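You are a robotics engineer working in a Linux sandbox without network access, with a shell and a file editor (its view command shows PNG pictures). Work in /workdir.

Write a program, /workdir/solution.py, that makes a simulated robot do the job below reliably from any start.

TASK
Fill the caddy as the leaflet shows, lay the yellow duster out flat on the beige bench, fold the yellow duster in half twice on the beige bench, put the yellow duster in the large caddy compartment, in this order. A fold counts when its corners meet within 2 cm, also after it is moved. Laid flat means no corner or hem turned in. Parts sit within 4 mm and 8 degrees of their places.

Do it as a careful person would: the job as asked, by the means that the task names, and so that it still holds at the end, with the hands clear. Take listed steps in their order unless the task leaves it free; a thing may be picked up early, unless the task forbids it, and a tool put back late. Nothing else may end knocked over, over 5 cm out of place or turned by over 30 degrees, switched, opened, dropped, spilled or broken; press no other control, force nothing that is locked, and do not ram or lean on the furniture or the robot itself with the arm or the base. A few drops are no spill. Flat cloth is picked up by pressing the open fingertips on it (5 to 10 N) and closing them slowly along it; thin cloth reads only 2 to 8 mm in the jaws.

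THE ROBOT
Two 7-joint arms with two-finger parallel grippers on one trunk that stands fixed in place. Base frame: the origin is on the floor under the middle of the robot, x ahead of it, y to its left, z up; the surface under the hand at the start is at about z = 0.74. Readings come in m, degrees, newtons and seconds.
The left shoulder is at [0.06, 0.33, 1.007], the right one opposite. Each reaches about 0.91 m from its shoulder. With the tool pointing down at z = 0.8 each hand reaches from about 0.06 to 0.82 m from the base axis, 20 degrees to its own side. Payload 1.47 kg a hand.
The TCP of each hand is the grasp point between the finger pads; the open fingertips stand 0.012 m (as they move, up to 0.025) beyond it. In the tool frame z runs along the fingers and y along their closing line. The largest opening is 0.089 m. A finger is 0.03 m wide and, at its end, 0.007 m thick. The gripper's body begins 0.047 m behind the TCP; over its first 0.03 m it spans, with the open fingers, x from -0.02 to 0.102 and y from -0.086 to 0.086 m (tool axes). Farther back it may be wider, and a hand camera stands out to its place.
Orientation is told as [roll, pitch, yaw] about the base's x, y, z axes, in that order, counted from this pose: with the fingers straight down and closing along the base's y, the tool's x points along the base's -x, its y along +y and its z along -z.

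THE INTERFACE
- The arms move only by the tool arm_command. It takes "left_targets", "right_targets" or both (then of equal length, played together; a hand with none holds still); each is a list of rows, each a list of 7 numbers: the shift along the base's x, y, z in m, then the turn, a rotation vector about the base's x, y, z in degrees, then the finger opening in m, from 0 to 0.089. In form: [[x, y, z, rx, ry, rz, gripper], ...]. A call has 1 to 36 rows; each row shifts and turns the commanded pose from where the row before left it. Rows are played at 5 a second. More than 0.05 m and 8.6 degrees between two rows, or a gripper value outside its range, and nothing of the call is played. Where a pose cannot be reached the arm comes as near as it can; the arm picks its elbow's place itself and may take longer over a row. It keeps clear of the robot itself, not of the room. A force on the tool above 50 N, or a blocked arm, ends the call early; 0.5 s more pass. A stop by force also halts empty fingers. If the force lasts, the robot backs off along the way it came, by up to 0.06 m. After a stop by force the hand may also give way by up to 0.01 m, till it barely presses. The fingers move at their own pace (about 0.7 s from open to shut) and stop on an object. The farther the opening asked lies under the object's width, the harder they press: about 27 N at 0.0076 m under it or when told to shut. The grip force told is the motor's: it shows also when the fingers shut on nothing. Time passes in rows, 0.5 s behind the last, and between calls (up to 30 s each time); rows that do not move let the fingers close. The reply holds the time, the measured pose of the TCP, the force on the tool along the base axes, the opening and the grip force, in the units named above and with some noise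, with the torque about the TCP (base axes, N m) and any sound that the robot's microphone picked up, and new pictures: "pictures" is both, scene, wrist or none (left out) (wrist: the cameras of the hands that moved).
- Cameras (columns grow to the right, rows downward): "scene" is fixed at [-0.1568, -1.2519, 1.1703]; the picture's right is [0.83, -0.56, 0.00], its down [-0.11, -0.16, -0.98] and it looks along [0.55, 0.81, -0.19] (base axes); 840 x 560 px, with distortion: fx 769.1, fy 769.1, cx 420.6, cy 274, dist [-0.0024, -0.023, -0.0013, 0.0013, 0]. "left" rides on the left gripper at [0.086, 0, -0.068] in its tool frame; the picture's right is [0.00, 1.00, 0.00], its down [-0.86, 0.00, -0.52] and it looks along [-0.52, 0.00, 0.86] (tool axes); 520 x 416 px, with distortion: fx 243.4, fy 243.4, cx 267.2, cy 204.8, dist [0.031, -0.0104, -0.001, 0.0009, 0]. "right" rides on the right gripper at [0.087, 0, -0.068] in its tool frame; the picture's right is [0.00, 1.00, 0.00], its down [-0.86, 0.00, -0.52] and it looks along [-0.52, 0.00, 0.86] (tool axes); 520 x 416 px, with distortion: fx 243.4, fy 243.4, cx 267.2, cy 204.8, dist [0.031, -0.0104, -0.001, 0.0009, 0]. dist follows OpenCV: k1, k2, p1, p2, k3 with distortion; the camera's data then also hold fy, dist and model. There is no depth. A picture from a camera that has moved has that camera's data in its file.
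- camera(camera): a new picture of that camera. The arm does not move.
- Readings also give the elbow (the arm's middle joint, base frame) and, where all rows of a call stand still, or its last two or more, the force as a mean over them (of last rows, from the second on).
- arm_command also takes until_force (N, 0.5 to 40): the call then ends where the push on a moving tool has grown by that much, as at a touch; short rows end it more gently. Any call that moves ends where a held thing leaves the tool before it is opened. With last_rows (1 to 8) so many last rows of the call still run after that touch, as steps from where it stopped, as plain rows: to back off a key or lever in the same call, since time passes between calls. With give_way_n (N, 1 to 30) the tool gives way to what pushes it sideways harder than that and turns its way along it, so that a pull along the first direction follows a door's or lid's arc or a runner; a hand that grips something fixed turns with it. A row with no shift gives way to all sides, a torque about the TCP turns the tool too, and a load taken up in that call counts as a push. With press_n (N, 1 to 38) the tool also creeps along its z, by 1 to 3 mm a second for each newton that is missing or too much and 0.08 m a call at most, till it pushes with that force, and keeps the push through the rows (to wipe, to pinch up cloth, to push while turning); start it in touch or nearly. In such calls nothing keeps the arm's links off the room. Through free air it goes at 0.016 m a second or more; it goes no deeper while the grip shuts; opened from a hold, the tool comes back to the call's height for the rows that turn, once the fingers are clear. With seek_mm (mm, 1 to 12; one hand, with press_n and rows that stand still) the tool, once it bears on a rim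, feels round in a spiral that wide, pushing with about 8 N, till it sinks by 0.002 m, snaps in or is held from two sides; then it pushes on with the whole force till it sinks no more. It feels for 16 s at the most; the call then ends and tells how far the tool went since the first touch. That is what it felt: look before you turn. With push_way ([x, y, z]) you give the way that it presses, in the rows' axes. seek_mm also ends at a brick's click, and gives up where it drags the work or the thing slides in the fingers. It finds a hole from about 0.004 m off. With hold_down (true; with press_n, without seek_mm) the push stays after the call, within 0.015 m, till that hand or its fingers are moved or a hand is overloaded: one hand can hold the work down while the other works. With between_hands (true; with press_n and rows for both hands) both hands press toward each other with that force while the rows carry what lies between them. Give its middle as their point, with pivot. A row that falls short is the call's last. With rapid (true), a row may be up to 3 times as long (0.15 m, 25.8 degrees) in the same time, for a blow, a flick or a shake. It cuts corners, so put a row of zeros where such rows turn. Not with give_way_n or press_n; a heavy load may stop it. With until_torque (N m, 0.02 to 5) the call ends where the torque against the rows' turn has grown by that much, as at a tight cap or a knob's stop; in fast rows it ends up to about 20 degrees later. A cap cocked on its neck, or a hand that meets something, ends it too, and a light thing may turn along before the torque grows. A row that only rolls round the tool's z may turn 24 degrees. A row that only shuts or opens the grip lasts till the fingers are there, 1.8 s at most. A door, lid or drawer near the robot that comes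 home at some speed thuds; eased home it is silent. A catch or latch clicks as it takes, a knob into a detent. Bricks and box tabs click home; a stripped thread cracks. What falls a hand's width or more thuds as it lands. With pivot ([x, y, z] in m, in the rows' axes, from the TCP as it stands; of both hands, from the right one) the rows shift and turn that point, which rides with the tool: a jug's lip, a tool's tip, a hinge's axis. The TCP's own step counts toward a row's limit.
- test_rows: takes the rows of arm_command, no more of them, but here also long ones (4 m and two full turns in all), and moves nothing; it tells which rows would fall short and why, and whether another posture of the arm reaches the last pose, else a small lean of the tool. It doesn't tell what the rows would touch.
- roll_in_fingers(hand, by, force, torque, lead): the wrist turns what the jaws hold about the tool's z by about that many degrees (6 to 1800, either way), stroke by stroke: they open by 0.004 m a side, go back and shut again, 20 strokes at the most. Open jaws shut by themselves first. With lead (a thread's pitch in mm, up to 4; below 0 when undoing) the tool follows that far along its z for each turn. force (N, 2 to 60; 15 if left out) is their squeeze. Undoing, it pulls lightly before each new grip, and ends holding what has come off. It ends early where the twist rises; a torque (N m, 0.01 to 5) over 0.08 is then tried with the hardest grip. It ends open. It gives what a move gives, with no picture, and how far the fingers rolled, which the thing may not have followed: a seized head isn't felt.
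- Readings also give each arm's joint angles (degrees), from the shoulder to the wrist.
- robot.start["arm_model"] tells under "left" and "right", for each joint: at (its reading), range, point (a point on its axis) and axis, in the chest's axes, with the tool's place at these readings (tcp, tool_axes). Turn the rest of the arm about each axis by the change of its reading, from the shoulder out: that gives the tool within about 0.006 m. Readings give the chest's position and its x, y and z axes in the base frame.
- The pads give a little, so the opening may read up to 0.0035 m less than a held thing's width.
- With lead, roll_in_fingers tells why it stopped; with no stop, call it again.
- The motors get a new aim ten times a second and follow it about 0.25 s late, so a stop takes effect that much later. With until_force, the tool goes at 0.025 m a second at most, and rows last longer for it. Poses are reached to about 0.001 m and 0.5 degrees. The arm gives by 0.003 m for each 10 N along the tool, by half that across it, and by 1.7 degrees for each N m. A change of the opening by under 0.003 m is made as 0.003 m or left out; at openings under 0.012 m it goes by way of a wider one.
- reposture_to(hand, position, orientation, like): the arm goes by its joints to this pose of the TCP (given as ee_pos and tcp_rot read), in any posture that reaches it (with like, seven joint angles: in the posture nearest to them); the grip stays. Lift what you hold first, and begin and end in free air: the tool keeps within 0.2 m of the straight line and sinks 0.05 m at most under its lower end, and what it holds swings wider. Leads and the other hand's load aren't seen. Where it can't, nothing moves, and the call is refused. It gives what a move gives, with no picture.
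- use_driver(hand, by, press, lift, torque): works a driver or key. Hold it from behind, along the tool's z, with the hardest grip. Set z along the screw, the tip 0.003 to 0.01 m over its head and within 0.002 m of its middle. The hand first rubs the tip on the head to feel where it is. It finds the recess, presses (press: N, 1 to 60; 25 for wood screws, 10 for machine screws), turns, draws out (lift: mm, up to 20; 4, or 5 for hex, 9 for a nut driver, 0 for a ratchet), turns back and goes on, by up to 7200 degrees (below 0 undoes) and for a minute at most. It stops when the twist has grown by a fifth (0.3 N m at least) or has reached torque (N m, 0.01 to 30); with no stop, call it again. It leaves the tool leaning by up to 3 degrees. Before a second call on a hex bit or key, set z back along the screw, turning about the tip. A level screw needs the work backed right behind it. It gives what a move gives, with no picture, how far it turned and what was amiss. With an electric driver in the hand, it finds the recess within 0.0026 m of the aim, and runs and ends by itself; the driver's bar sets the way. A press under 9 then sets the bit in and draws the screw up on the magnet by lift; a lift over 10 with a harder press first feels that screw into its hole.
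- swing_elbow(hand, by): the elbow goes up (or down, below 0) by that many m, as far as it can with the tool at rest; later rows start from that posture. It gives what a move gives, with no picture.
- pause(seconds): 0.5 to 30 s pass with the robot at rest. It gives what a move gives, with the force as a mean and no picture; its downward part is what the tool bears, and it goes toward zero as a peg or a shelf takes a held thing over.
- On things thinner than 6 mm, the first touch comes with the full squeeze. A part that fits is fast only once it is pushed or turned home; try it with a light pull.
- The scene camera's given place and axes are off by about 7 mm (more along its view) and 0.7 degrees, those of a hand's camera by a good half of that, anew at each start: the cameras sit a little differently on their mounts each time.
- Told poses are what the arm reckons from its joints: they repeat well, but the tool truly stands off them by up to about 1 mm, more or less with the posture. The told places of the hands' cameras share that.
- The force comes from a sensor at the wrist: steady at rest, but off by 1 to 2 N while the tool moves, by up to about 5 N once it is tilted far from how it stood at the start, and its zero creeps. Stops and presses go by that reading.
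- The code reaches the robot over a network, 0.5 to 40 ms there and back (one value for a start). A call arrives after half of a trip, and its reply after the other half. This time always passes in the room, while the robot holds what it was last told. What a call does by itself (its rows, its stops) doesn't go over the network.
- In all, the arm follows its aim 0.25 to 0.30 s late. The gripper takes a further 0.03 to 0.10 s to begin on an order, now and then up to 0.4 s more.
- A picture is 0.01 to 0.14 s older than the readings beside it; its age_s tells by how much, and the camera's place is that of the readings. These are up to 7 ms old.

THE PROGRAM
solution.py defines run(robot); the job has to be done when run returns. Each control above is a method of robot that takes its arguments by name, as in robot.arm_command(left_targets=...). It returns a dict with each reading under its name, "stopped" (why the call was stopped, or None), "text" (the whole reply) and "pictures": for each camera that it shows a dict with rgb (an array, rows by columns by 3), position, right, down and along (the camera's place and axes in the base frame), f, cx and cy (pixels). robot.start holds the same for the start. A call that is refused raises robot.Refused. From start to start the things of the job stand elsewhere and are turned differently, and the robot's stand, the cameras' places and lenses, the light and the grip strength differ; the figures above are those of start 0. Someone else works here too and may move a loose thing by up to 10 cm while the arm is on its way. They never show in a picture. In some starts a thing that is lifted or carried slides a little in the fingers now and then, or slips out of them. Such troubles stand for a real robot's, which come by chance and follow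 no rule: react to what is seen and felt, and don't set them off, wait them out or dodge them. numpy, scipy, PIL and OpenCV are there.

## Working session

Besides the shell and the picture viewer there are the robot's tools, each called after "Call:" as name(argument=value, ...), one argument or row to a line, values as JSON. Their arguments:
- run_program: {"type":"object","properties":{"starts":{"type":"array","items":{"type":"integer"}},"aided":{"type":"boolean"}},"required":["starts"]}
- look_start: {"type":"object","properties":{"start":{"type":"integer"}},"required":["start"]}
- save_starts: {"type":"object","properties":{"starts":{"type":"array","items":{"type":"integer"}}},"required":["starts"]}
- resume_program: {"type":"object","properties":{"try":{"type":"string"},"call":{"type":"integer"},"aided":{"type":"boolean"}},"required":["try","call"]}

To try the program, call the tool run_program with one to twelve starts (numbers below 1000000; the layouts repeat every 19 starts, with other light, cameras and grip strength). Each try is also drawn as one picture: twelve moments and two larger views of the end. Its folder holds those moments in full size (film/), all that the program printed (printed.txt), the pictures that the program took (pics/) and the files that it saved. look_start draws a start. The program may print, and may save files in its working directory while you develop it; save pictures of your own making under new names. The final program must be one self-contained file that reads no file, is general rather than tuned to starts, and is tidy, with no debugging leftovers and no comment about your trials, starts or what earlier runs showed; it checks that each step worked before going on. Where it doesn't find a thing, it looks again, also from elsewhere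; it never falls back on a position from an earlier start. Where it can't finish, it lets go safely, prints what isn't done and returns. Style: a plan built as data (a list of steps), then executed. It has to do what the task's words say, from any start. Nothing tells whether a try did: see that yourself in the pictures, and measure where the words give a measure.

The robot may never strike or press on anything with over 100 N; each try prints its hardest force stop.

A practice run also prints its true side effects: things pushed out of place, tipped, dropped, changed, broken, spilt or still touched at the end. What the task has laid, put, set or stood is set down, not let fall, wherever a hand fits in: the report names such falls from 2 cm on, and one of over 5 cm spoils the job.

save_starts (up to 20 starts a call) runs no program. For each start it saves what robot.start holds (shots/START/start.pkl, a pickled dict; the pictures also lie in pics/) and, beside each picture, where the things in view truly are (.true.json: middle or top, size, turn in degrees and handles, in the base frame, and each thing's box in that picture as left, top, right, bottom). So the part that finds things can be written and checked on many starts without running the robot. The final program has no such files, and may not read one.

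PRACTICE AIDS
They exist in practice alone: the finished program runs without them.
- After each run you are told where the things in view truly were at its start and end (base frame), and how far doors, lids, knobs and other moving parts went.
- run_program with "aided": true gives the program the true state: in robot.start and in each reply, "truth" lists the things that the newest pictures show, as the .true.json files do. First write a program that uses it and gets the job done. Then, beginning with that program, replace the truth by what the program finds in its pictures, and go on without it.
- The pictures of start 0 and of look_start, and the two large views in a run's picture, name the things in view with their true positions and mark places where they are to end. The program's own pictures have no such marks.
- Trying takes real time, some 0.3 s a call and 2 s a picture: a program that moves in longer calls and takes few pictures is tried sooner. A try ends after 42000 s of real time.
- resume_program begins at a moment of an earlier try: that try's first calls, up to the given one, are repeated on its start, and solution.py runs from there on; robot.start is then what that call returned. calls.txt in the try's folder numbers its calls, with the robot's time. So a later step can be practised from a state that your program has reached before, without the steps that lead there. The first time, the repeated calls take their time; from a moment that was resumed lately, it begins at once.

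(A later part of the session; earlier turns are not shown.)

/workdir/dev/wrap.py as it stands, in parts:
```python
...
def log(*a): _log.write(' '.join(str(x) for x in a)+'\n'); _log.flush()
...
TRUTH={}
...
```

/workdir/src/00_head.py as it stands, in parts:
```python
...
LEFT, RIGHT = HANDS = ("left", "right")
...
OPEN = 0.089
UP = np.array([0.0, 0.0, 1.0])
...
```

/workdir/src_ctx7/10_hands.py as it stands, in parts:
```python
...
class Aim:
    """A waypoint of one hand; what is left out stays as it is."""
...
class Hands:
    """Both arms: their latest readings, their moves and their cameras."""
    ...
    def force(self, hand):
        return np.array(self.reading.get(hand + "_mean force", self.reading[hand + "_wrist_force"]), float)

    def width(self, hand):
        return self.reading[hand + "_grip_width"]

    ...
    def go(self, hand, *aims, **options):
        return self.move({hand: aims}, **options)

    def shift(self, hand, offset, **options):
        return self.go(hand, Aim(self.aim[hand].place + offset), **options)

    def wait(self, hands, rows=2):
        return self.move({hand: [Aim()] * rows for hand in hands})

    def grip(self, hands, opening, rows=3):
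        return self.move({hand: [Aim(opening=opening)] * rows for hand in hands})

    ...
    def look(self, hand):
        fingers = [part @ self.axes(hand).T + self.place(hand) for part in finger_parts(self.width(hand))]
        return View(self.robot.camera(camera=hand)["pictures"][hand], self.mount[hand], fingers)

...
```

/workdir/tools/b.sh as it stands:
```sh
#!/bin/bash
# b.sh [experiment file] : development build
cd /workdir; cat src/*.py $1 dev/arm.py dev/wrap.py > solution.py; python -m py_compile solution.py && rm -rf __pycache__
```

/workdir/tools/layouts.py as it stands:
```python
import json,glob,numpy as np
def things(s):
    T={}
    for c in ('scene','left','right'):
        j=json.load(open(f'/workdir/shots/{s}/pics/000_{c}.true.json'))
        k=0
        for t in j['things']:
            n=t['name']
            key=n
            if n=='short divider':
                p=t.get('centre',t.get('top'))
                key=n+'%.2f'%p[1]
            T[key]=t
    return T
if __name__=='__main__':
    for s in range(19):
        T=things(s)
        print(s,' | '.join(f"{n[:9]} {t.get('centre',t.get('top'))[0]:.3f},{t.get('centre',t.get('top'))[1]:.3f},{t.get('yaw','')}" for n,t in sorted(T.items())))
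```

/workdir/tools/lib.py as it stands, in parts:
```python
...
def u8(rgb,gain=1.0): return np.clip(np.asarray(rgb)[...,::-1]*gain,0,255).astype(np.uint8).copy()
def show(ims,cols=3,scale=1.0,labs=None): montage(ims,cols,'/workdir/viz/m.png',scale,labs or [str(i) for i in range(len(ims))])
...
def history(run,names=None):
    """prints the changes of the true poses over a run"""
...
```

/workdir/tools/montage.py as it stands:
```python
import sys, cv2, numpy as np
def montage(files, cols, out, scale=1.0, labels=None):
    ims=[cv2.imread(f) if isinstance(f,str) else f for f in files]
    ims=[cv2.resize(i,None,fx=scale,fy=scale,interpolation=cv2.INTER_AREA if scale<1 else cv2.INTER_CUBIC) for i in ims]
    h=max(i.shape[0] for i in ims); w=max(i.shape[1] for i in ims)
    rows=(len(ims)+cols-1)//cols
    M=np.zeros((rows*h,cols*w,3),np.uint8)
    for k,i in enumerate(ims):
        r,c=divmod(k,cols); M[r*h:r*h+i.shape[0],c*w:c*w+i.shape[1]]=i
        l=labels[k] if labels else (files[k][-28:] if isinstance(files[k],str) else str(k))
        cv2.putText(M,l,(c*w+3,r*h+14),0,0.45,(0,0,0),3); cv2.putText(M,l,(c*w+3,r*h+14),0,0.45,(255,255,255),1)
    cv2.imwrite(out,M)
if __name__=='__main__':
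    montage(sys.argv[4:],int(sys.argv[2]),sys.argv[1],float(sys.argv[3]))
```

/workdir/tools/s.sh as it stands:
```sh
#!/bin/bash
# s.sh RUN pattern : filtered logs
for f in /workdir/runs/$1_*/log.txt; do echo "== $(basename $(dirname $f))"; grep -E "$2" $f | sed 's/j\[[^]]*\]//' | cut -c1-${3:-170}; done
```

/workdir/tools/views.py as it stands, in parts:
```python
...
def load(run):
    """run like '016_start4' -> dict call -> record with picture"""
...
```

View /workdir/start0/pics/000_scene.png

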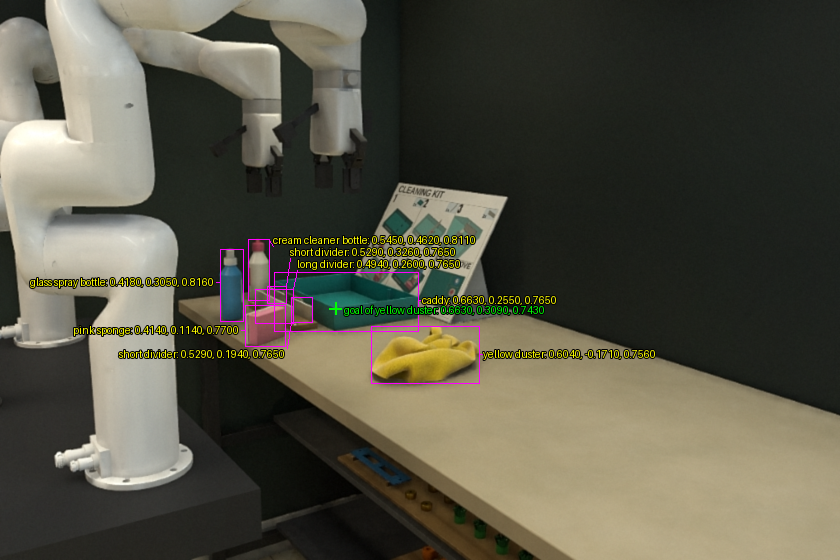

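```bash
cd /workdir && cp -r src src_ctx8 && ls runs | tail -30; ls viz | head -50; cat tools/views.py; cat tools/q.py; ls runs/062_start105 | head -20; grep -vE '^  #' runs/062_start105/log.txt | cut -c1-250
```

```text
052_start13
052_start17
052_start5
052_start8
053_start17
054_start17
055_start17
056_start17
057_start17
058_start17
058_start21
058_start23
058_start25
058_start29
058_start9
059_start25
060_start25
061_start25
062_start100
062_start101
062_start102
062_start103
062_start104
062_start105
062_start106
062_start107
062_start108
062_start109
062_start110
062_start111
a.png
m.png
m1.png
m2.png
m3.png
import sys,glob,pickle,cv2,os,numpy as np
sys.path.insert(0,'/workdir/tools')
from montage import montage
def load(run):
    """run like '016_start4' -> dict call -> record with picture"""
    d={}
    for f in sorted(glob.glob(f'/workdir/runs/{run}/v_*.pkl')):
        r=pickle.load(open(f,'rb')); n=int(f[-8:-4]); r['n']=n
        g=sorted(glob.glob(f'/workdir/runs/{run}/pics/*.png'))[3+len(d):]
        if 'rgb' not in r['pic']: r['pic']['rgb']=cv2.imread(g[0])[:,:,::-1].copy()
        d[n]=r
    return d
if __name__=='__main__':
    cols=int(sys.argv[1]); sc=float(sys.argv[2]); ims=[];labs=[]
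    for a in sys.argv[3:]:
        run,*idx=a.split(':'); d=load(run)
        for n in (eval('['+idx[0]+']') if idx else d):
            if n not in d: continue
            i=d[n]['pic']['rgb'][:,:,::-1].copy()
            if d[n]['cam']=='scene': i=cv2.resize(i,(624,416),interpolation=cv2.INTER_AREA)[:,52:572]
            ims.append(i); labs.append(f"{run.split('start')[1]}#{n} {d[n]['tag'][:28]}")
    montage(ims,cols,'/workdir/viz/m.png',sc,labs)
# q.py RUN k0 k1 : hand and cropped scene pictures
exec(open('/workdir/tools/lib.py').read())
ims=[]
for a in sys.argv[1:]:
    run,idx=a.split(':'); d=load(run); ns=list(d)
    for k in eval('['+idx+']'):
        r=d[ns[k]]; im=u8(r['pic']['rgb'],1.1)
        if r['cam']=='scene':
            t=[t for t in r['truth'] if t['name']=='yellow duster'][0]
            v=View(r['pic'],np.zeros(6),[]); cx,cy=v.project(np.array(t['centre'])).astype(int); cy=min(max(cy,80),480); cx=min(max(cx,100),740); im=cv2.resize(im[cy-80:cy+80,cx-100:cx+100],(520,416),interpolation=cv2.INTER_CUBIC)
        ims.append(im)
show(ims,min(len(ims),5),0.7)
calls.txt
film
film.png
log.txt
pics
printed.txt
solution.py
v_0006.pkl
v_0009.pkl
v_0012.pkl
v_0015.pkl
v_0018.pkl
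v_0021.pkl
v_0024.pkl
v_0027.pkl
v_0030.pkl
v_0035.pkl
v_0038.pkl
v_0040.pkl
v_0043.pkl
STEP find the kit
MOUNT [0.005132192936745199, 0.0015872628664665989, 0.003099565452710431, 0.009140864444086183, 0.10029961064979895, -0.47746828963427496] (711.6,426.3,-2.23) (560.6,409.8,0.00)
STEP put the long divider in its place
PLAN long divider (543.1,409.8,0.00) (709.8,380.4,-92.23) 0.18 [0.     0.     0.7855] (-90.00000000000001, array([ 0., -0.,  0.]))
FOLLOW long divider True (543.4,410.1,0.13) (0.6,-0.1,-0.13)
FOLLOW long divider True (543.8,409.9,0.09) (0.2,0.1,-0.09)
INHAND long divider gripped [-0.1 -0.7  0.2] yaw 0 tilt 0 w 0.0027 24.7 
INHAND long divider lifted [-0.9 -0.3 23.7] yaw 0 tilt 0 w 0.0027 25.3 BIG
INHAND long divider carried [-0.   0.4 23.9] yaw 0 tilt 0 w 0.0027 25.5 BIG
HOVER long divider True (0.2,-0.0,0.03) TRUE (-14.3,-1.4,36.10) dz-105 tilt90
LOST long divider [0.7101 0.3805 0.8549] 0.0 23.1
LIES [{'centre': [0.709, 0.395, 0.761], 'yaw': -146.0, 'tilt': 90, 'foot_top_z': [0.744, 0.777]}] (711.8,426.3,-2.19) (560.6,409.8,0.00)
PRINT Could not put the long divider in its place: lost long divider.
```

```bash
cd /workdir && tools/s.sh 062 'SITS|BIG|LOST|PRINT' 200
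```

```text
== 062_start100
SITS long divider True True (0.3,-0.4,179.74) true (0.0,0.8,-180.00)
SITS far short divider True True (-0.0,-0.8,0.01) true (-0.8,-0.6,0.00)
SITS near short divider True True (0.5,-0.1,-0.11) true (-0.8,0.6,0.00)
SITS sponge True True (-0.2,0.3,0.11) true (-0.9,1.5,0.00)
SITS cream cleaner True True (1.8,-0.5,2.43) true (2.2,-0.8,0.00)
INHAND glass spray down [-0.4  0.1  3.5] yaw 2 tilt 1 w 0.0257 25.7 BIG
SITS glass spray True True (2.3,3.7,3.31) true (-0.5,2.1,2.00)
== 062_start101
SITS long divider True True (0.1,0.0,-179.92) true (-0.0,0.2,-179.00)
SITS far short divider True True (0.5,-0.1,0.21) true (0.8,-0.4,1.00)
SITS near short divider True True (-0.1,-0.1,179.61) true (0.8,-0.6,-180.00)
SITS sponge True True (-0.1,1.8,0.00) true (1.5,1.1,0.00)
SITS cream cleaner True True (2.1,1.7,1.26) true (2.7,1.3,-2.00)
SITS glass spray True True (1.6,1.3,-3.55) true (1.0,0.5,-6.00)
== 062_start102
SITS long divider True True (0.1,-0.7,-0.20) true (-0.0,-0.2,0.00)
SITS far short divider True True (0.2,-0.3,0.00) true (-0.5,-0.2,0.00)
SITS near short divider True True (-0.1,-0.2,179.96) true (0.2,-0.4,-180.00)
SITS sponge True True (-1.1,0.7,-0.05) true (0.0,0.5,0.00)
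SITS cream cleaner True True (2.0,-0.3,1.70) true (3.2,-0.8,-1.00)
SITS glass spray True True (1.6,2.8,2.70) true (0.5,2.1,1.00)
== 062_start103
INHAND long divider lifted [0.8 0.7 3.6] yaw 0 tilt 0 w 0.0028 23.0 BIG
INHAND long divider carried [ 1.7 -0.2  3.7] yaw 0 tilt 0 w 0.0028 23.3 BIG
INHAND long divider down [1.1 0.5 6.5] yaw 0 tilt 0 w 0.0028 22.7 BIG
SITS long divider True True (-0.0,0.0,-179.96) true (0.0,0.0,-180.00)
SITS far short divider True True (0.2,0.2,-179.74) true (0.0,0.0,-180.00)
SITS near short divider True True (0.3,0.9,-179.93) true (0.0,0.0,-180.00)
INHAND sponge carried [0.2 0.8 4. ] yaw 0 tilt 0 w 0.0176 7.4 BIG
INHAND sponge down [-0.6  1.   4.1] yaw 0 tilt 0 w 0.0176 8.5 BIG
SITS sponge True True (0.1,-0.5,0.08) true (-0.2,-0.7,0.00)
SITS cream cleaner True True (-1.2,1.8,-1.29) true (-2.0,2.3,-3.00)
INHAND glass spray down [ 1.1 -0.9  5. ] yaw 1 tilt 0 w 0.0256 25.5 BIG
SITS glass spray True True (0.5,-1.9,2.66) true (1.2,-1.7,1.00)
== 062_start104
SITS long divider True True (0.1,0.2,-179.98) true (1.0,0.8,-180.00)
SITS far short divider True True (1.2,0.4,0.09) true (0.2,0.4,0.00)
SITS near short divider True True (-0.2,0.3,-179.96) true (0.2,0.6,-180.00)
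SITS sponge True True (0.1,0.2,0.01) true (0.1,1.5,0.00)
SITS cream cleaner True True (1.0,1.5,4.00) true (1.3,2.3,2.00)
SITS glass spray True True (0.8,-0.1,9.99) true (-0.5,0.1,9.00)
== 062_start105
INHAND long divider lifted [-0.9 -0.3 23.7] yaw 0 tilt 0 w 0.0027 25.3 BIG
INHAND long divider carried [-0.   0.4 23.9] yaw 0 tilt 0 w 0.0027 25.5 BIG
LOST long divider [0.7101 0.3805 0.8549] 0.0 23.1
PRINT Could not put the long divider in its place: lost long divider.
== 062_start106
SITS long divider True True (0.2,-1.0,179.95) true (0.0,-1.0,-180.00)
SITS far short divider True True (0.6,0.1,179.88) true (0.0,1.0,-180.00)
SITS near short divider True True (-1.6,0.0,-0.08) true (0.0,1.0,0.00)
SITS sponge True True (0.3,-3.5,-0.26) true (1.8,-2.7,0.00)
SITS cream cleaner True True (0.5,-0.1,4.05) true (1.0,-0.7,1.00)
SITS glass spray True True (-1.7,-2.6,0.99) true (-1.8,-2.7,-2.00)
== 062_start107
SITS long divider True True (0.3,-0.3,179.88) true (0.0,-1.0,-180.00)
INHAND far short divider down [ 0.3 -0.   5.2] yaw 0 tilt 0 w 0.0029 25.0 BIG
SITS far short divider True True (-0.5,0.2,-0.15) true (-0.0,0.0,0.00)
SITS near short divider True True (0.6,0.3,-179.94) true (0.0,0.0,-180.00)
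SITS sponge True True (0.4,1.6,0.11) true (-0.2,2.3,0.00)
INHAND cream cleaner carried [ 1.7 -0.3  5.2] yaw -8 tilt 1 w 0.0264 28.2 BIG
INHAND cream cleaner down [ 2.3 -0.6  4.8] yaw -7 tilt 0 w 0.0264 28.1 BIG
SITS cream cleaner True True (2.0,-0.2,-3.94) true (2.0,0.3,-7.00)
INHAND glass spray carried [ 2.5 -0.5 10.7] yaw -3 tilt 2 w 0.0253 27.8 BIG
INHAND glass spray down [ 2.1 -0.8 10. ] yaw -3 tilt 2 w 0.0253 27.7 BIG
SITS glass spray True True (2.9,-3.5,-1.02) true (2.2,-3.7,-3.00)
== 062_start108
INHAND long divider down [ 1.2 -0.7  3.9] yaw 1 tilt 0 w 0.0027 24.6 BIG
SITS long divider True True (-0.2,0.2,-179.90) true (-0.0,-0.0,-180.00)
INHAND far short divider lifted [1.  0.7 4.7] yaw 1 tilt 0 w 0.0027 24.6 BIG
INHAND far short divider carried [1.5 0.3 4.3] yaw 0 tilt 1 w 0.0027 25.0 BIG
INHAND far short divider down [1.  0.5 4.6] yaw 0 tilt 0 w 0.0032 25.3 BIG
SITS far short divider True True (0.1,0.1,0.42) true (0.0,1.0,1.00)
INHAND near short divider carried [1.4 1.  3.3] yaw 1 tilt 1 w 0.0027 24.8 BIG
INHAND near short divider down [1.9 0.9 3.2] yaw 1 tilt 1 w 0.0027 24.8 BIG
SITS near short divider True True (0.6,0.3,0.51) true (0.0,1.0,1.00)
SITS sponge True True (-0.8,-0.7,0.43) true (-0.2,0.3,0.00)
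SITS cream cleaner True True (0.7,1.6,0.42) true (0.0,2.3,-2.00)
SITS glass spray True True (0.2,2.3,2.44) true (-0.8,2.3,1.00)
== 062_start109
SITS long divider True True (0.3,0.2,-179.98) true (1.0,0.0,-180.00)
SITS far short divider True True (-0.0,-0.1,0.28) true (0.0,1.0,0.00)
SITS near short divider True True (0.2,-0.5,0.42) true (0.0,0.0,1.00)
SITS sponge True True (0.3,0.2,0.05) true (0.8,1.3,0.00)
SITS cream cleaner True True (1.0,3.7,-5.23) true (2.0,4.3,-9.00)
INHAND glass spray gripped [ 4.  -0.9  1.2] yaw 1 tilt 0 w 0.0256 28.0 BIG
INHAND glass spray lifted [ 3.6 -0.4  1.3] yaw 1 tilt 0 w 0.0256 27.8 BIG
INHAND glass spray down [ 4.3 -0.2  1. ] yaw 1 tilt 0 w 0.0256 28.2 BIG
SITS glass spray True True (1.5,4.4,2.82) true (0.2,3.3,0.00)
== 062_start110
SITS long divider True True (0.1,-0.2,-179.87) true (0.0,0.0,-180.00)
SITS far short divider True True (0.0,0.5,-179.91) true (0.0,0.0,-180.00)
SITS near short divider True True (0.2,0.2,-0.07) true (1.0,0.0,0.00)
SITS sponge True True (0.1,1.5,0.05) true (1.8,2.3,0.00)
SITS cream cleaner True True (-9.5,-5.9,1.60) true (-9.0,-5.7,-1.00)
INHAND glass spray carried [3.4 0.  0.9] yaw -4 tilt 0 w 0.0257 23.2 BIG
SITS glass spray True True (2.5,-0.9,-0.44) true (3.2,-0.7,-3.00)
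== 062_start111
SITS long divider True True (0.3,-0.1,179.94) true (0.0,0.0,-180.00)
INHAND far short divider lifted [ 1.2 -0.2  4.3] yaw 0 tilt 0 w 0.0029 19.0 BIG
INHAND far short divider carried [1.  0.8 4.6] yaw 0 tilt 0 w 0.0029 19.3 BIG
INHAND far short divider down [1.3 0.4 4.3] yaw 0 tilt 0 w 0.0029 19.0 BIG
SITS far short divider True True (0.2,0.0,-0.05) true (0.0,-0.0,0.00)
SITS near short divider True True (-0.2,0.4,0.06) true (0.0,-0.0,0.00)
INHAND sponge gripped [-5.3 -0.6  0. ] yaw 0 tilt 0 w 0.018 10.5 BIG
INHAND sponge lifted [-5.  -0.2  0.4] yaw 0 tilt 0 w 0.018 10.7 BIG
INHAND sponge carried [-3.9  0.4 -0.1] yaw 0 tilt 0 w 0.018 9.9 BIG
INHAND sponge down [-3.4  1.2  0.1] yaw 0 tilt 0 w 0.018 10.5 BIG
SITS sponge True True (-0.6,-4.5,-0.40) true (-0.2,-4.7,0.00)
SITS cream cleaner True True (1.2,2.0,2.99) true (1.0,1.3,1.00)
SITS glass spray True True (0.5,0.8,-0.98) true (0.2,0.3,-2.00)
```

```bash
cd /workdir && awk '/STEP put the cream/,/STEP put the glass/' runs/062_start110/log.txt | sed 's/j\[[^]]*\]//' | cut -c1-230; python - <<'E'
exec(open('/workdir/tools/lib.py').read())
history('062_start110',['cream cleaner bottle','caddy','pink sponge'])
E
```

```text
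STEP put the cream cleaner in its place
  #156 194s/202 travel<look_from<look_at l:[0.5121 0.5143 0.9723] [ 0.1  0.3 125.1] F[ 0.5 0. -0.2] T[0.  0.07 0. ] w0.0888 
  #157 195s/203 wait<look_from<look_at l:[0.5124 0.5128 0.9723] [ -0.1  0. 124.7] F[ 0.4 0.5 -0.1] T[-0.08 0.06 0. ] w0.0888 
  #158 camera left look_from<look_at<read_label
PLAN cream cleaner (449.8,602.4,92.00) (621.2,311.6,0.51,z3) 0.18 [0.     0.     0.8788] (119.99999999999999, array([ 0., -0.,  0.]))
  #159 198s/205 travel<take<fit l:[0.4494 0.6023 0.9884] [  0.2  0.1 -148. ] F[ 0.4 0.1 -0.3] T[-0.03 0.07 0. ] w0.0888 
  #160 198s/205 wait<take<fit l:[0.4501 0.602 0.989 ] [  0.2  0.2 -148.2] F[0.2 0.5 0.1] T[-0.07 0.03 0. ] w0.0888 
  #161 camera left take<fit<execute
FOLLOW cream cleaner True (451.1,600.4,92.00) (-0.5,-0.9,-1.00)
  #162 199s/206 take<fit<execute l:[0.4509 0.6007 0.93 ] [  0.   0. -148.2] F[0.2 0.4 0.2] T[-0.06 0.04 -0.01] w0.0888 
  #163 200s/207 wait<take<fit l:[0.4505 0.6005 0.9296] [  0.  -0.1 -148.2] F[ 0.2 0.3 -0.2] T[-0.06 0.04 0. ] w0.0888 
  #164 camera left take<fit<execute
FOLLOW cream cleaner True (449.6,599.6,92.00) (0.3,-2.4,-1.00)
  #165 202s/209 grip<take<fit l:[0.4506 0.6006 0.9297] [  0.  -0.1 -148.2] F[ 0.2 0.3 -0.1] T[-0.05 0.02 0. ] w0.0502 
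  #166 202s/209 lower<take<fit l:[0.45  0.5992 0.9295] [  0.  -0.1 -147.7] F[-0.1 0.5 0. ] T[-0.09 -0.01 0. ] w0.0502 
  #167 206s/211 lower<take<fit l:[0.4497 0.5994 0.8784] [  0.  -0.1 -147.7] F[ 0.1 0.6 -0.2] T[-0.09 0.  0.01] w0.0502 
  #168 208s/212 grip<take<fit l:[0.4496 0.5999 0.8785] [  0.  -0.1 -147.7] F[ 0.  0.7 -0.1] T[-0.07 0.02 0. ] w0.0267 
  #169 camera left tin<take<fit
INHAND cream cleaner gripped [ 1.9 -0.2 -0.3] yaw -1 tilt 0 w 0.0267 23.4 
  #170 209s/213 take<fit<execute l:[0.4497 0.6  0.9089] [  0.  -0.1 -147.7] F[ 0.4 0.5 -2. ] T[-0.07 0.05 -0.01] w0.0267 
  #171 210s/215 take<fit<execute l:[0.45  0.5999 1.058 ] [  0.  -0.1 -148.1] F[ 0.3 0.7 -2.6] T[-0.1  0.02 0.01] w0.0267 
  #172 camera left tin<fit<execute
INHAND cream cleaner lifted [ 2.4  0.1 -0.8] yaw -2 tilt 0 w 0.0267 22.9 
  #173 213s/217 travel<fit<execute l:[0.6211 0.3126 1.0617] [ 0.  0. 120.3] F[ 0.  0.4 -2. ] T[-0.07 0.01 0.01] w0.0267 
  #174 camera left tin<fit<execute
INHAND cream cleaner carried [ 1.8  0.  -0.1] yaw -1 tilt 0 w 0.0267 22.7 
  #175 214s/219 put<fit<execute l:[0.6209 0.3107 0.982 ] [ 0.  0. 120.3] F[ 0.4 0.4 -2. ] T[-0.07 0.06 0. ] w0.0267 
  #176 215s/220 wait<sight_caddy<put l:[0.6208 0.3109 0.982 ] [ 0.  0. 120.4] F[ 0.5 0.2 -2.1] T[-0.05 0.08 0. ] w0.0267 
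  #177 camera left sight_caddy<put<fit
HOVER cream cleaner True (0.4,2.1,-0.05) TRUE (1.2,-1.9,-1.40) dz-0 tilt0
  #178 216s/221 put<fit<execute l:[0.6216 0.3141 0.9494] [ 0.  0. 120.4] F[ 0.2 0.2 -2.9] T[-0.03 0.05 0. ] w0.0267 
  #179 217s/222 lower<put<fit l:[0.6221 0.314 0.9498] [ 0.  0. 120.4] F[ 0.4 0.2 -1.9] T[-0.03 0.05 0. ] w0.0267 
  #180 222s/227 lower<put<fit l:[0.6217 0.3136 0.8824] [ 0.  0. 120.4] F[ 0.2 0.2 -1.7] T[-0.04 0.03 0. ] w0.0267  stopped in row 25 (left hand): the force on the tool changed by as much as was asked; the commanded pose now lies o
DOWN cream cleaner 0.0006
  #181 camera left tin<put<fit
INHAND cream cleaner down [ 1.5  0.6 -0.4] yaw -1 tilt 0 w 0.0267 23.0 
  #182 224s/229 grip<put<fit l:[0.6217 0.3136 0.8826] [ 0.  0. 120.4] F[-0.2 -0.1 0.2] T[-0.05 0.02 0. ] w0.038 
  #183 225s/230 put<fit<execute l:[0.6215 0.3135 0.9226] [ 0.  0. 120.4] F[ 0.4 0.2 -0.1] T[-0.05 0.05 0. ] w0.038 
  #184 226s/231 put<fit<execute l:[0.6216 0.3132 1.0611] [ -0.2  0. 120.9] F[ 0.4 0.4 -0.8] T[-0.07 0.07 0. ] w0.0888 
  #185 camera left sits_right<fit<execute
  #186 228s/232 travel<look_from<look_at l:[0.5726 0.2285 0.9945] [ 0.3 -0.1 59.9] F[0.4 0.2 0.2] T[-0.03 0.06 0. ] w0.0888 
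  #187 229s/233 wait<look_from<look_at l:[0.5729 0.2289 0.9947] [ 0.3 0. 60.1] F[0.4 0.3 0. ] T[-0.06 0.06 0. ] w0.0888 
  #188 camera left look_from<look_at<sits_right
label 0.38029600025991983
SITS cream cleaner True True (-9.5,-5.9,1.60) true (-9.0,-5.7,-1.00)
STEP put the glass spray in its place
4 look_from<survey<execute caddy [0.62, 0.41, 0.765] -90.0 0
4 look_from<survey<execute cream cleaner bottle [0.452, 0.6, 0.811] 1.0 0
4 look_from<survey<execute pink sponge [0.375, 0.454, 0.77] 114.0 0
50 tin<put<fit caddy [0.62, 0.411, 0.765] -90.0 0
139 tin<fit<execute pink sponge [0.375, 0.453, 0.949] 114.0 0
141 tin<fit<execute pink sponge [0.554, 0.312, 0.953] -89.0 0
144 sight_caddy<put<fit pink sponge [0.554, 0.312, 0.873] -90.0 0
148 tin<put<fit pink sponge [0.554, 0.313, 0.774] -90.0 0
169 tin<take<fit cream cleaner bottle [0.451, 0.601, 0.811] 1.0 0
172 tin<fit<execute cream cleaner bottle [0.452, 0.601, 0.991] 0.0 0
174 tin<fit<execute cream cleaner bottle [0.622, 0.311, 0.994] -91.0 0
177 sight_caddy<put<fit cream cleaner bottle [0.622, 0.309, 0.914] -91.0 0
181 tin<put<fit cream cleaner bottle [0.622, 0.312, 0.815] -91.0 0
185 sits_right<fit<execute cream cleaner bottle [0.611, 0.305, 0.815] -91.0 0
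```

```bash
cd /workdir && python tools/views.py 3 1.0 062_start110:177,181,185; sed -n 178,186p runs/062_start110/calls.txt | cut -c1-200; awk '/STEP put the cream/,/STEP put the glass/' runs/058_start9/log.txt | sed 's/j\[[^]]*\]//' | cut -c1-200 | tail -16
```

```text
178 216.1 s arm_command
179 216.9 s arm_command
180 222.4 s arm_command
181 222.4 s camera
182 223.8 s arm_command
183 224.8 s arm_command
184 226.1 s arm_command
185 226.1 s camera
186 227.8 s reposture_to
  #168 camera left sight_caddy<put<fit
HOVER cream cleaner True (-1.1,0.1,-0.03) TRUE (-0.2,2.3,-0.60) dz1 tilt0
  #169 231s/206 put<fit<execute l:[0.5643 0.2461 0.95 ] [ 0.  0.1 -88.4] F[ 0.1 0.5 -1.8] T[-0.07 0.02 0. ] w0.0268 
  #170 232s/206 lower<put<fit l:[0.5641 0.2462 0.9498] [ -0.1  0.1 -88.4] F[ 0.3 0.2 -1.9] T[-0.04 0.06 -0.01] w0.0268 
  #171 237s/211 lower<put<fit l:[0.5642 0.2469 0.8828] [ -0.1  0.1 -88.4] F[ 0.1 0. -2. ] T[-0.01 0.03 -0.01] w0.0268  stopped in row 24 (left hand): the force on the tool changed by as much as was as
DOWN cream cleaner 0.001
  #172 238s/213 grip<put<fit l:[0.5643 0.2469 0.8829] [ -0.1  0.1 -88.4] F[ 0.2 0. -0.4] T[ 0.  0.  -0.01] w0.0381 
  #173 240s/214 put<fit<execute l:[0.5643 0.247 0.923 ] [ -0.1  0.1 -88.4] F[-0.1 0.5 -0.2] T[-0.07 -0.02 -0.01] w0.0381 
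  #174 241s/215 put<fit<execute l:[0.564 0.2467 1.0616] [ 0.2 -0.2 -88.9] F[0.2 0. 0. ] T[-0.02 0.03 -0.01] w0.0884 
  #175 camera left sits_right<fit<execute
  #176 246s/218 travel<look_from<look_at l:[0.5154 0.1618 0.9943] [ 0.1 -0.1 60.1] F[ 0.1 0. -0.1] T[-0.01 0.04 0.01] w0.0884 
  #177 246s/218 wait<look_from<look_at l:[0.5153 0.162 0.9942] [ 0.1 -0.1 60.2] F[0.1 0. 0. ] T[-0.01 0.04 0.01] w0.0884 
  #178 camera left look_from<look_at<sits_right
label 0.5659900487426184
SITS cream cleaner True True (8.2,3.3,0.50) true (8.3,5.1,-1.00)
STEP put the glass spray in its place
```

View /workdir/viz/m.png

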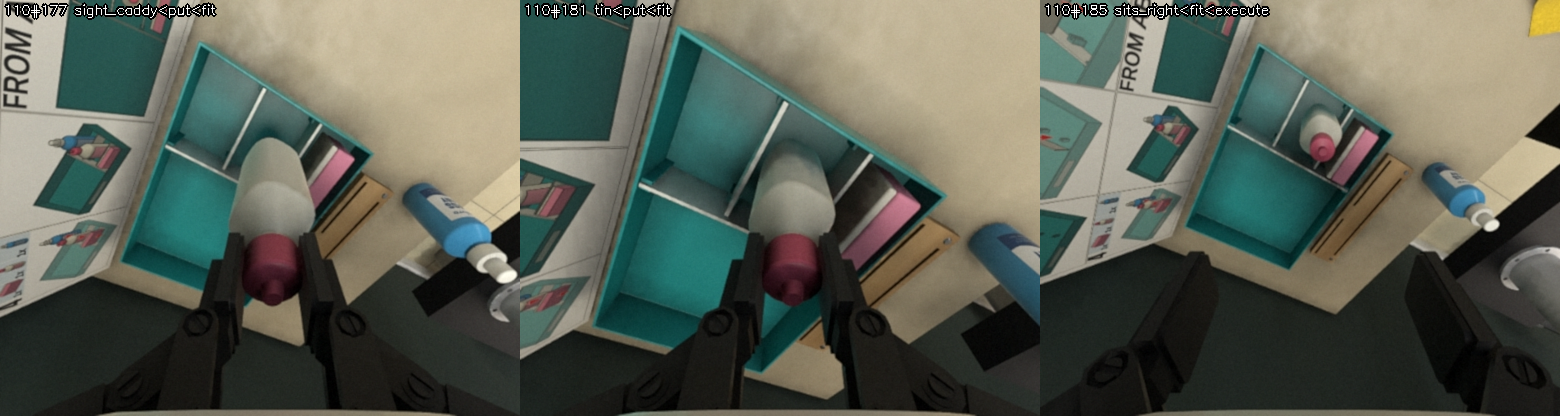

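```bash
cd /workdir && cat > dev/r.py <<'E'
def run(robot):
    H=Hands(robot); H.aim[LEFT].opening=0.0
    def st(tag):
        H.look(LEFT); t=TRUTH['cream cleaner bottle']; log('AT',tag,t['centre'],t['yaw'],t['tilt'],H.width(LEFT),H.force(LEFT))
    st('start')
    H.grip([LEFT],0.038); st('open')
    H.wait([LEFT],3); st('wait')
    H.shift(LEFT,UP*0.04,step=0.02); st('up')
    H.wait([LEFT],3); st('wait')
    H.go(LEFT,Aim(H.aim[LEFT].place+UP*0.14,None,OPEN)); st('high')
    H.wait([LEFT],3); st('wait')
E
tools/b.sh dev/r.py
```

```text
(no output)
```

Call:
resume_program(
  try="062_start110",
  call=180,
  aided=true,
)

```text
start 110: the program ran to its end; ended at 230 s after 13 calls; force stops 0; side effects: none; picture: runs/063_start110/film.png
truly, at the start (base frame, m): caddy middle [0.62, 0.41, 0.765], turned -90.0 degrees; long divider middle [0.444, 0.41, 0.765], turned -90.0 degrees; short divider middle [0.479, 0.476, 0.765], turned -90.0 degrees; short divider middle [0.479, 0.344, 0.765], turned -90.0 degrees; glass spray bottle middle [0.393, 0.277, 0.816], turned 11.0 degrees; cream cleaner bottle middle [0.452, 0.6, 0.811], turned 1.0 degrees; pink sponge middle [0.375, 0.454, 0.77], turned 114.0 degrees; yellow duster middle [0.498, -0.036, 0.755], its own corners [[0.552, 0.03, 0.745], [0.612, -0.047, 0.741], [0.406, -0.166, 0.741], [0.433, 0.079, 0.741]], 38% lying open; beige bench top [0.63, -0.28, 0.74], turned -90.0 degrees; large caddy compartment top [0.62, 0.464, 0.743], turned -90.0 degrees; leaflet middle [0.841, 0.431, 0.873], turned -90.0 degrees
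truly, at the end (base frame, m): caddy middle [0.62, 0.411, 0.765], turned -90.0 degrees; long divider middle [0.621, 0.365, 0.766], turned -180.0 degrees; short divider middle [0.587, 0.31, 0.766], turned -90.0 degrees; short divider middle [0.655, 0.31, 0.766], turned 90.0 degrees; glass spray bottle middle [0.393, 0.277, 0.816], turned 11.0 degrees; cream cleaner bottle middle [0.612, 0.304, 0.815], turned -91.0 degrees; pink sponge middle [0.554, 0.313, 0.774], turned -90.0 degrees; yellow duster middle [0.498, -0.036, 0.755], its own corners [[0.552, 0.03, 0.745], [0.612, -0.047, 0.741], [0.406, -0.166, 0.741], [0.433, 0.079, 0.741]], 38% lying open; beige bench top [0.63, -0.28, 0.74], turned -90.0 degrees; large caddy compartment top [0.62, 0.465, 0.743], turned -90.0 degrees; leaflet middle [0.841, 0.431, 0.873], turned -90.0 degrees
```

```bash
cd /workdir && tools/s.sh 063 '.' 200
```

```text
== 063_start110
  #1 camera left st
AT start [0.622, 0.312, 0.815] -91.0 0 0.0267 [ 0.2  0.2 -1.7]
  #2 224s/2 grip l:[0.6216 0.3136 0.8827] [ 0.  0. 120.4] F[-0.1 -0.1 0.2] T[-0.04 0.04 0. ] w0.038 
  #3 camera left st
AT open [0.617, 0.308, 0.816] -91.0 2 0.038 [-0.06 -0.02 -0.36]
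  #4 225s/4 wait l:[0.6216 0.3136 0.8826] [ 0.  0. 120.4] F[-0.2 -0.2 0.3] T[-0.02 0.03 0. ] w0.038 
  #5 camera left st
AT wait [0.617, 0.309, 0.816] -91.0 2 0.038 [-0.16 -0.15  0.31]
  #6 226s/5  l:[0.6214 0.3135 0.9224] [ 0.  0. 120.4] F[ 0.2 0.4 -0.2] T[-0.06 0.03 0. ] w0.038 
  #7 camera left st
AT up [0.611, 0.304, 0.815] -91.0 0 0.038 [ 0.2  0.4 -0.2]
  #8 227s/6 wait l:[0.6217 0.3135 0.9226] [ 0.  0. 120.4] F[ 0.4 0.3 -0.2] T[-0.06 0.07 0.01] w0.038 
  #9 camera left st
AT wait [0.612, 0.304, 0.815] -91.0 0 0.038 [ 0.41  0.37 -0.16]
  #10 228s/8  l:[0.6215 0.3134 1.0618] [ 0.2 -0.1 120.4] F[ 0.4 0.2 -0.4] T[-0.04 0.05 0. ] w0.0888 
  #11 camera left st
AT high [0.612, 0.304, 0.815] -91.0 0 0.0888 [ 0.4  0.2 -0.4]
  #12 230s/9 wait l:[0.6217 0.3135 1.0623] [ 0.2 -0.1 120.4] F[ 0.1 0. -0.1] T[-0.01 0.02 0. ] w0.0888 
  #13 camera left st
AT wait [0.612, 0.304, 0.815] -91.0 0 0.0888 [ 0.16  0.   -0.18]
```

```bash
cd /workdir && grep -B3 -E "left the tool|^LOST" runs/*/log.txt | grep -vE "camera|^--" | sed 's/j\[[^]]*\]//; s/runs\///; s/log.txt//' | cut -c1-230 | grep -E "take|put|move|fit|LOST|carry|place" | head -60; ls runs | cut -c1-3 | uniq -c | awk '$1>2' | tr '\n' ';'
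```

```text
022_start5/-  #118 166s/150 grip<take<fit l:[0.4852 0.3228 0.8449] [ 0.1 -0.1 107.3] F[ 0. -0.2 -0.2] T[0.03 0.  0. ] w0.0459 
022_start5/-  #119 167s/150 take<fit l:[0.4846 0.3229 0.8288] [ 0.2 -0.1 107.3] F[ 0.2 -0.1 -0.1] T[0.01 0.01 0. ] w0.0459 
022_start5/-  #120 168s/151 take<fit l:[0.4851 0.3226 0.8068] [ 0.2 -0.1 107.3] F[ 0.2 -0.1 -0.1] T[0.01 0.03 0. ] w0.0459 
022_start5/:  #121 170s/153 grip<take<fit l:[0.4846 0.3227 0.8066] [ 0.3 -0.1 107.3] F[-0.1 -0.2 -0.3] T[ 0.03 -0.02 0.01] w0.026  stopped in row 4 (left hand): the held thing left the tool; the commanded pose is now the measured 
022_start8/-  #99 142s/136 take<fit l:[0.5777 0.4732 0.793 ] [ 0.  -0.1 -90.5] F[-0.2 0.  0.2] T[ 0.02 -0.03 -0.01] w0.0128 
022_start8/-  #100 143s/137 grip<take<fit l:[0.5794 0.4734 0.7939] [ 0.3 -0.1 -90.3] F[2.8 0.2 0.2] T[ 0.02 -0.13 0.13] w0.0032 
022_start8/-  #101 145s/139 take<fit l:[0.5776 0.4738 0.8429] [ -0.1 -0.1 -90.5] F[-0.2 0.2 -0.5] T[-0.03 -0.02 0. ] w0.0029 
022_start8/:  #102 146s/140 take<fit l:[0.5774 0.4735 0.9729] [ 0.  -0.1 -90.6] F[-0.2 -0.1 0.1] T[ 0.03 -0.02 -0.01] w0.0  heard: thud stopped in row 4 (left hand): the held thing left the tool; the commanded pose is now the meas
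023_start16/-  #116 169s/132 grip<take<fit l:[0.3707 0.7275 0.8008] [ 0.1 0. 97.4] F[0.4 1.1 0.8] T[-0.12 0.02 -0.01] w0.0224 
023_start16/-  #117 170s/133 take<fit l:[0.3707 0.7273 0.8301] [ 0.1 -0.1 97.4] F[-0.3 0.6 -0.8] T[-0.1 -0.04 -0.02] w0.0224 
023_start16/-  #118 172s/134 take<fit l:[0.3708 0.7272 0.9798] [ 0.2 0. 97.4] F[ 0.3 0.5 -1. ] T[-0.07 0.05 -0.01] w0.0224 
023_start16/:  #119 174s/135 travel<fit l:[0.4076 0.6677 0.9822] [ -0.2  0.2 128.7] F[-0.5 -0.3 0.2] T[ 0.04 -0.08 -0.01] w0.0213  stopped (left hand): the held thing left the tool; the commanded pose is now the measured one
023_start16/:LOST sponge [0.4076 0.6677 0.9822] 0.0213 0.0
023_start2/-  #119 170s/134 grip<take<fit l:[0.4238 0.4706 0.8503] [  0.   0.2 -116.3] F[0. 0. 0.3] T[-0.01 -0.01 -0.01] w0.0465 
023_start2/-  #120 171s/134 lower<take<fit l:[0.4246 0.4717 0.8503] [  0.   0.2 -116.8] F[ 0.1 -0.1 0.4] T[ 0.01 0.02 -0.01] w0.0465 
023_start2/-  #121 174s/136 lower<take<fit l:[0.4242 0.4714 0.8005] [ -0.1  0.1 -116.8] F[-0.1 0.2 0.6] T[-0.05 -0.02 -0.01] w0.0465 
023_start2/:  #122 176s/137 grip<take<fit l:[0.424 0.4713 0.8015] [ -0.1  0.1 -116.8] F[-0.1 0.  0.4] T[-0.01 -0.01 -0.01] w0.0231  stopped in row 4 (left hand): the held thing left the tool; the commanded pose is now the measured
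023_start2/:  #123 177s/138 take<fit l:[0.4237 0.4708 0.8314] [ -0.1  0.2 -116.8] F[0. 0.1 0.3] T[-0.03 0.  -0.01] w0.0213  stopped in row 3 (left hand): the held thing left the tool; the commanded pose is now the measured one
023_start2/-  #124 179s/139 take<fit l:[0.4236 0.4707 0.9814] [  0.   0.2 -116.8] F[0. 0.3 0.1] T[-0.06 0.  -0.01] w0.0213 
023_start2/:LOST sponge [0.4236 0.4707 0.9814] 0.0213 0.1
023_start8/-  #60 86s/68 grip<take<fit l:[0.5794 0.3418 0.7871] [ 0.1  0.1 -90.2] F[2.8 0.1 0.9] T[-0.02 -0.07 0.12] w0.0032 
023_start8/-  #61 87s/69 take<fit l:[0.5772 0.3417 0.8165] [ -0.2  0.2 -90.5] F[-0.1 -0.3 0. ] T[ 0.04 -0.02 0. ] w0.0029 
023_start8/-  #62 88s/71 take<fit l:[0.5779 0.3418 0.9056] [ 0.2 -0.1 -90. ] F[-0.2 -0.2 0. ] T[ 0.03 -0.03 0. ] w0.0029 
023_start8/:  #63 92s/74 travel<fit l:[0.725 0.3149 0.916 ] [ 0.  0.1 135.4] F[0.1 0.2 0.6] T[-0.04 0.01 -0.01] w0.0  heard: thud stopped (left hand): the held thing left the tool; the commanded pose is now the measured one
023_start8/:LOST far short divider [0.725  0.3149 0.916 ] 0.0 19.7
052_start5/:LOST
058_start29/-  #164 238s/200 lower<take<fit l:[0.5221 0.6072 0.8795] [ -0.3  0. -36.7] F[ 0.1 -0.3 0.3] T[ 0.03 0.01 -0.01] w0.05 
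058_start29/-  #165 240s/201 grip<take<fit l:[0.522 0.6069 0.8794] [ 0.1  0. -36.7] F[ 0.1 -0.1 0.1] T[ 0.  0.01 -0.01] w0.0267 
058_start29/-  #166 241s/203 take<fit<execute l:[0.5222 0.6075 0.9095] [ 0.1  0. -36.7] F[ 0.2 0.1 -1.8] T[-0.02 0.03 -0.01] w0.0267 
058_start29/:  #167 242s/203 take<fit<execute l:[0.5227 0.607 1.027 ] [ -0.1 -0.2 -37.2] F[ 0.1 -0.1 -0.1] T[ 0.02 0.  -0.01] w0.0  stopped in row 3 (left hand): the held thing left the tool; the commanded pose is now the measured
058_start29/:LOST cream cleaner [0.5227 0.607  1.027 ] 0.0 22.7
062_start105/-  #39 49s/46 travel<fit<execute l:[0.7101 0.3805 0.9654] [ 0.1 -0.1 177.9] F[ 0.1 -0.1 -0.3] T[0.  0.02 0.01] w0.0027 
062_start105/:  #41 50s/47 put<fit<execute l:[0.71  0.3808 0.8864] [ 0.  0. 178.] F[-0.1 0.4 -0.1] T[-0.07 -0.02 0. ] w0.0  stopped in row 2 (left hand): the held thing left the tool; the commanded pose is now the measured one
062_start105/-  #44 52s/50 put<fit<execute l:[0.7101 0.3805 0.8549] [ 0.1 -0.1 177.9] F[ 0.1 -0.1 -0.2] T[0.  0.02 0.01] w0.0 
062_start105/:LOST long divider [0.7101 0.3805 0.8549] 0.0 23.1
      4 016;      6 018;      6 022;      8 023;      6 024;      6 025;      6 026;      4 046;      6 052;      6 058;     12 062;
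```

```bash
cd /workdir && python - <<'E'
exec(open('/workdir/tools/lib.py').read())
ims=[]
for run in ('062_start105','058_start29'):
    d=load(run); ns=list(d)[-6:]
    ims+=[u8(d[n]['pic']['rgb']) for n in ns]
show(ims,4,0.9)
E
grep -h LIES runs/058_start29/log.txt
```

```text
(no output)
```

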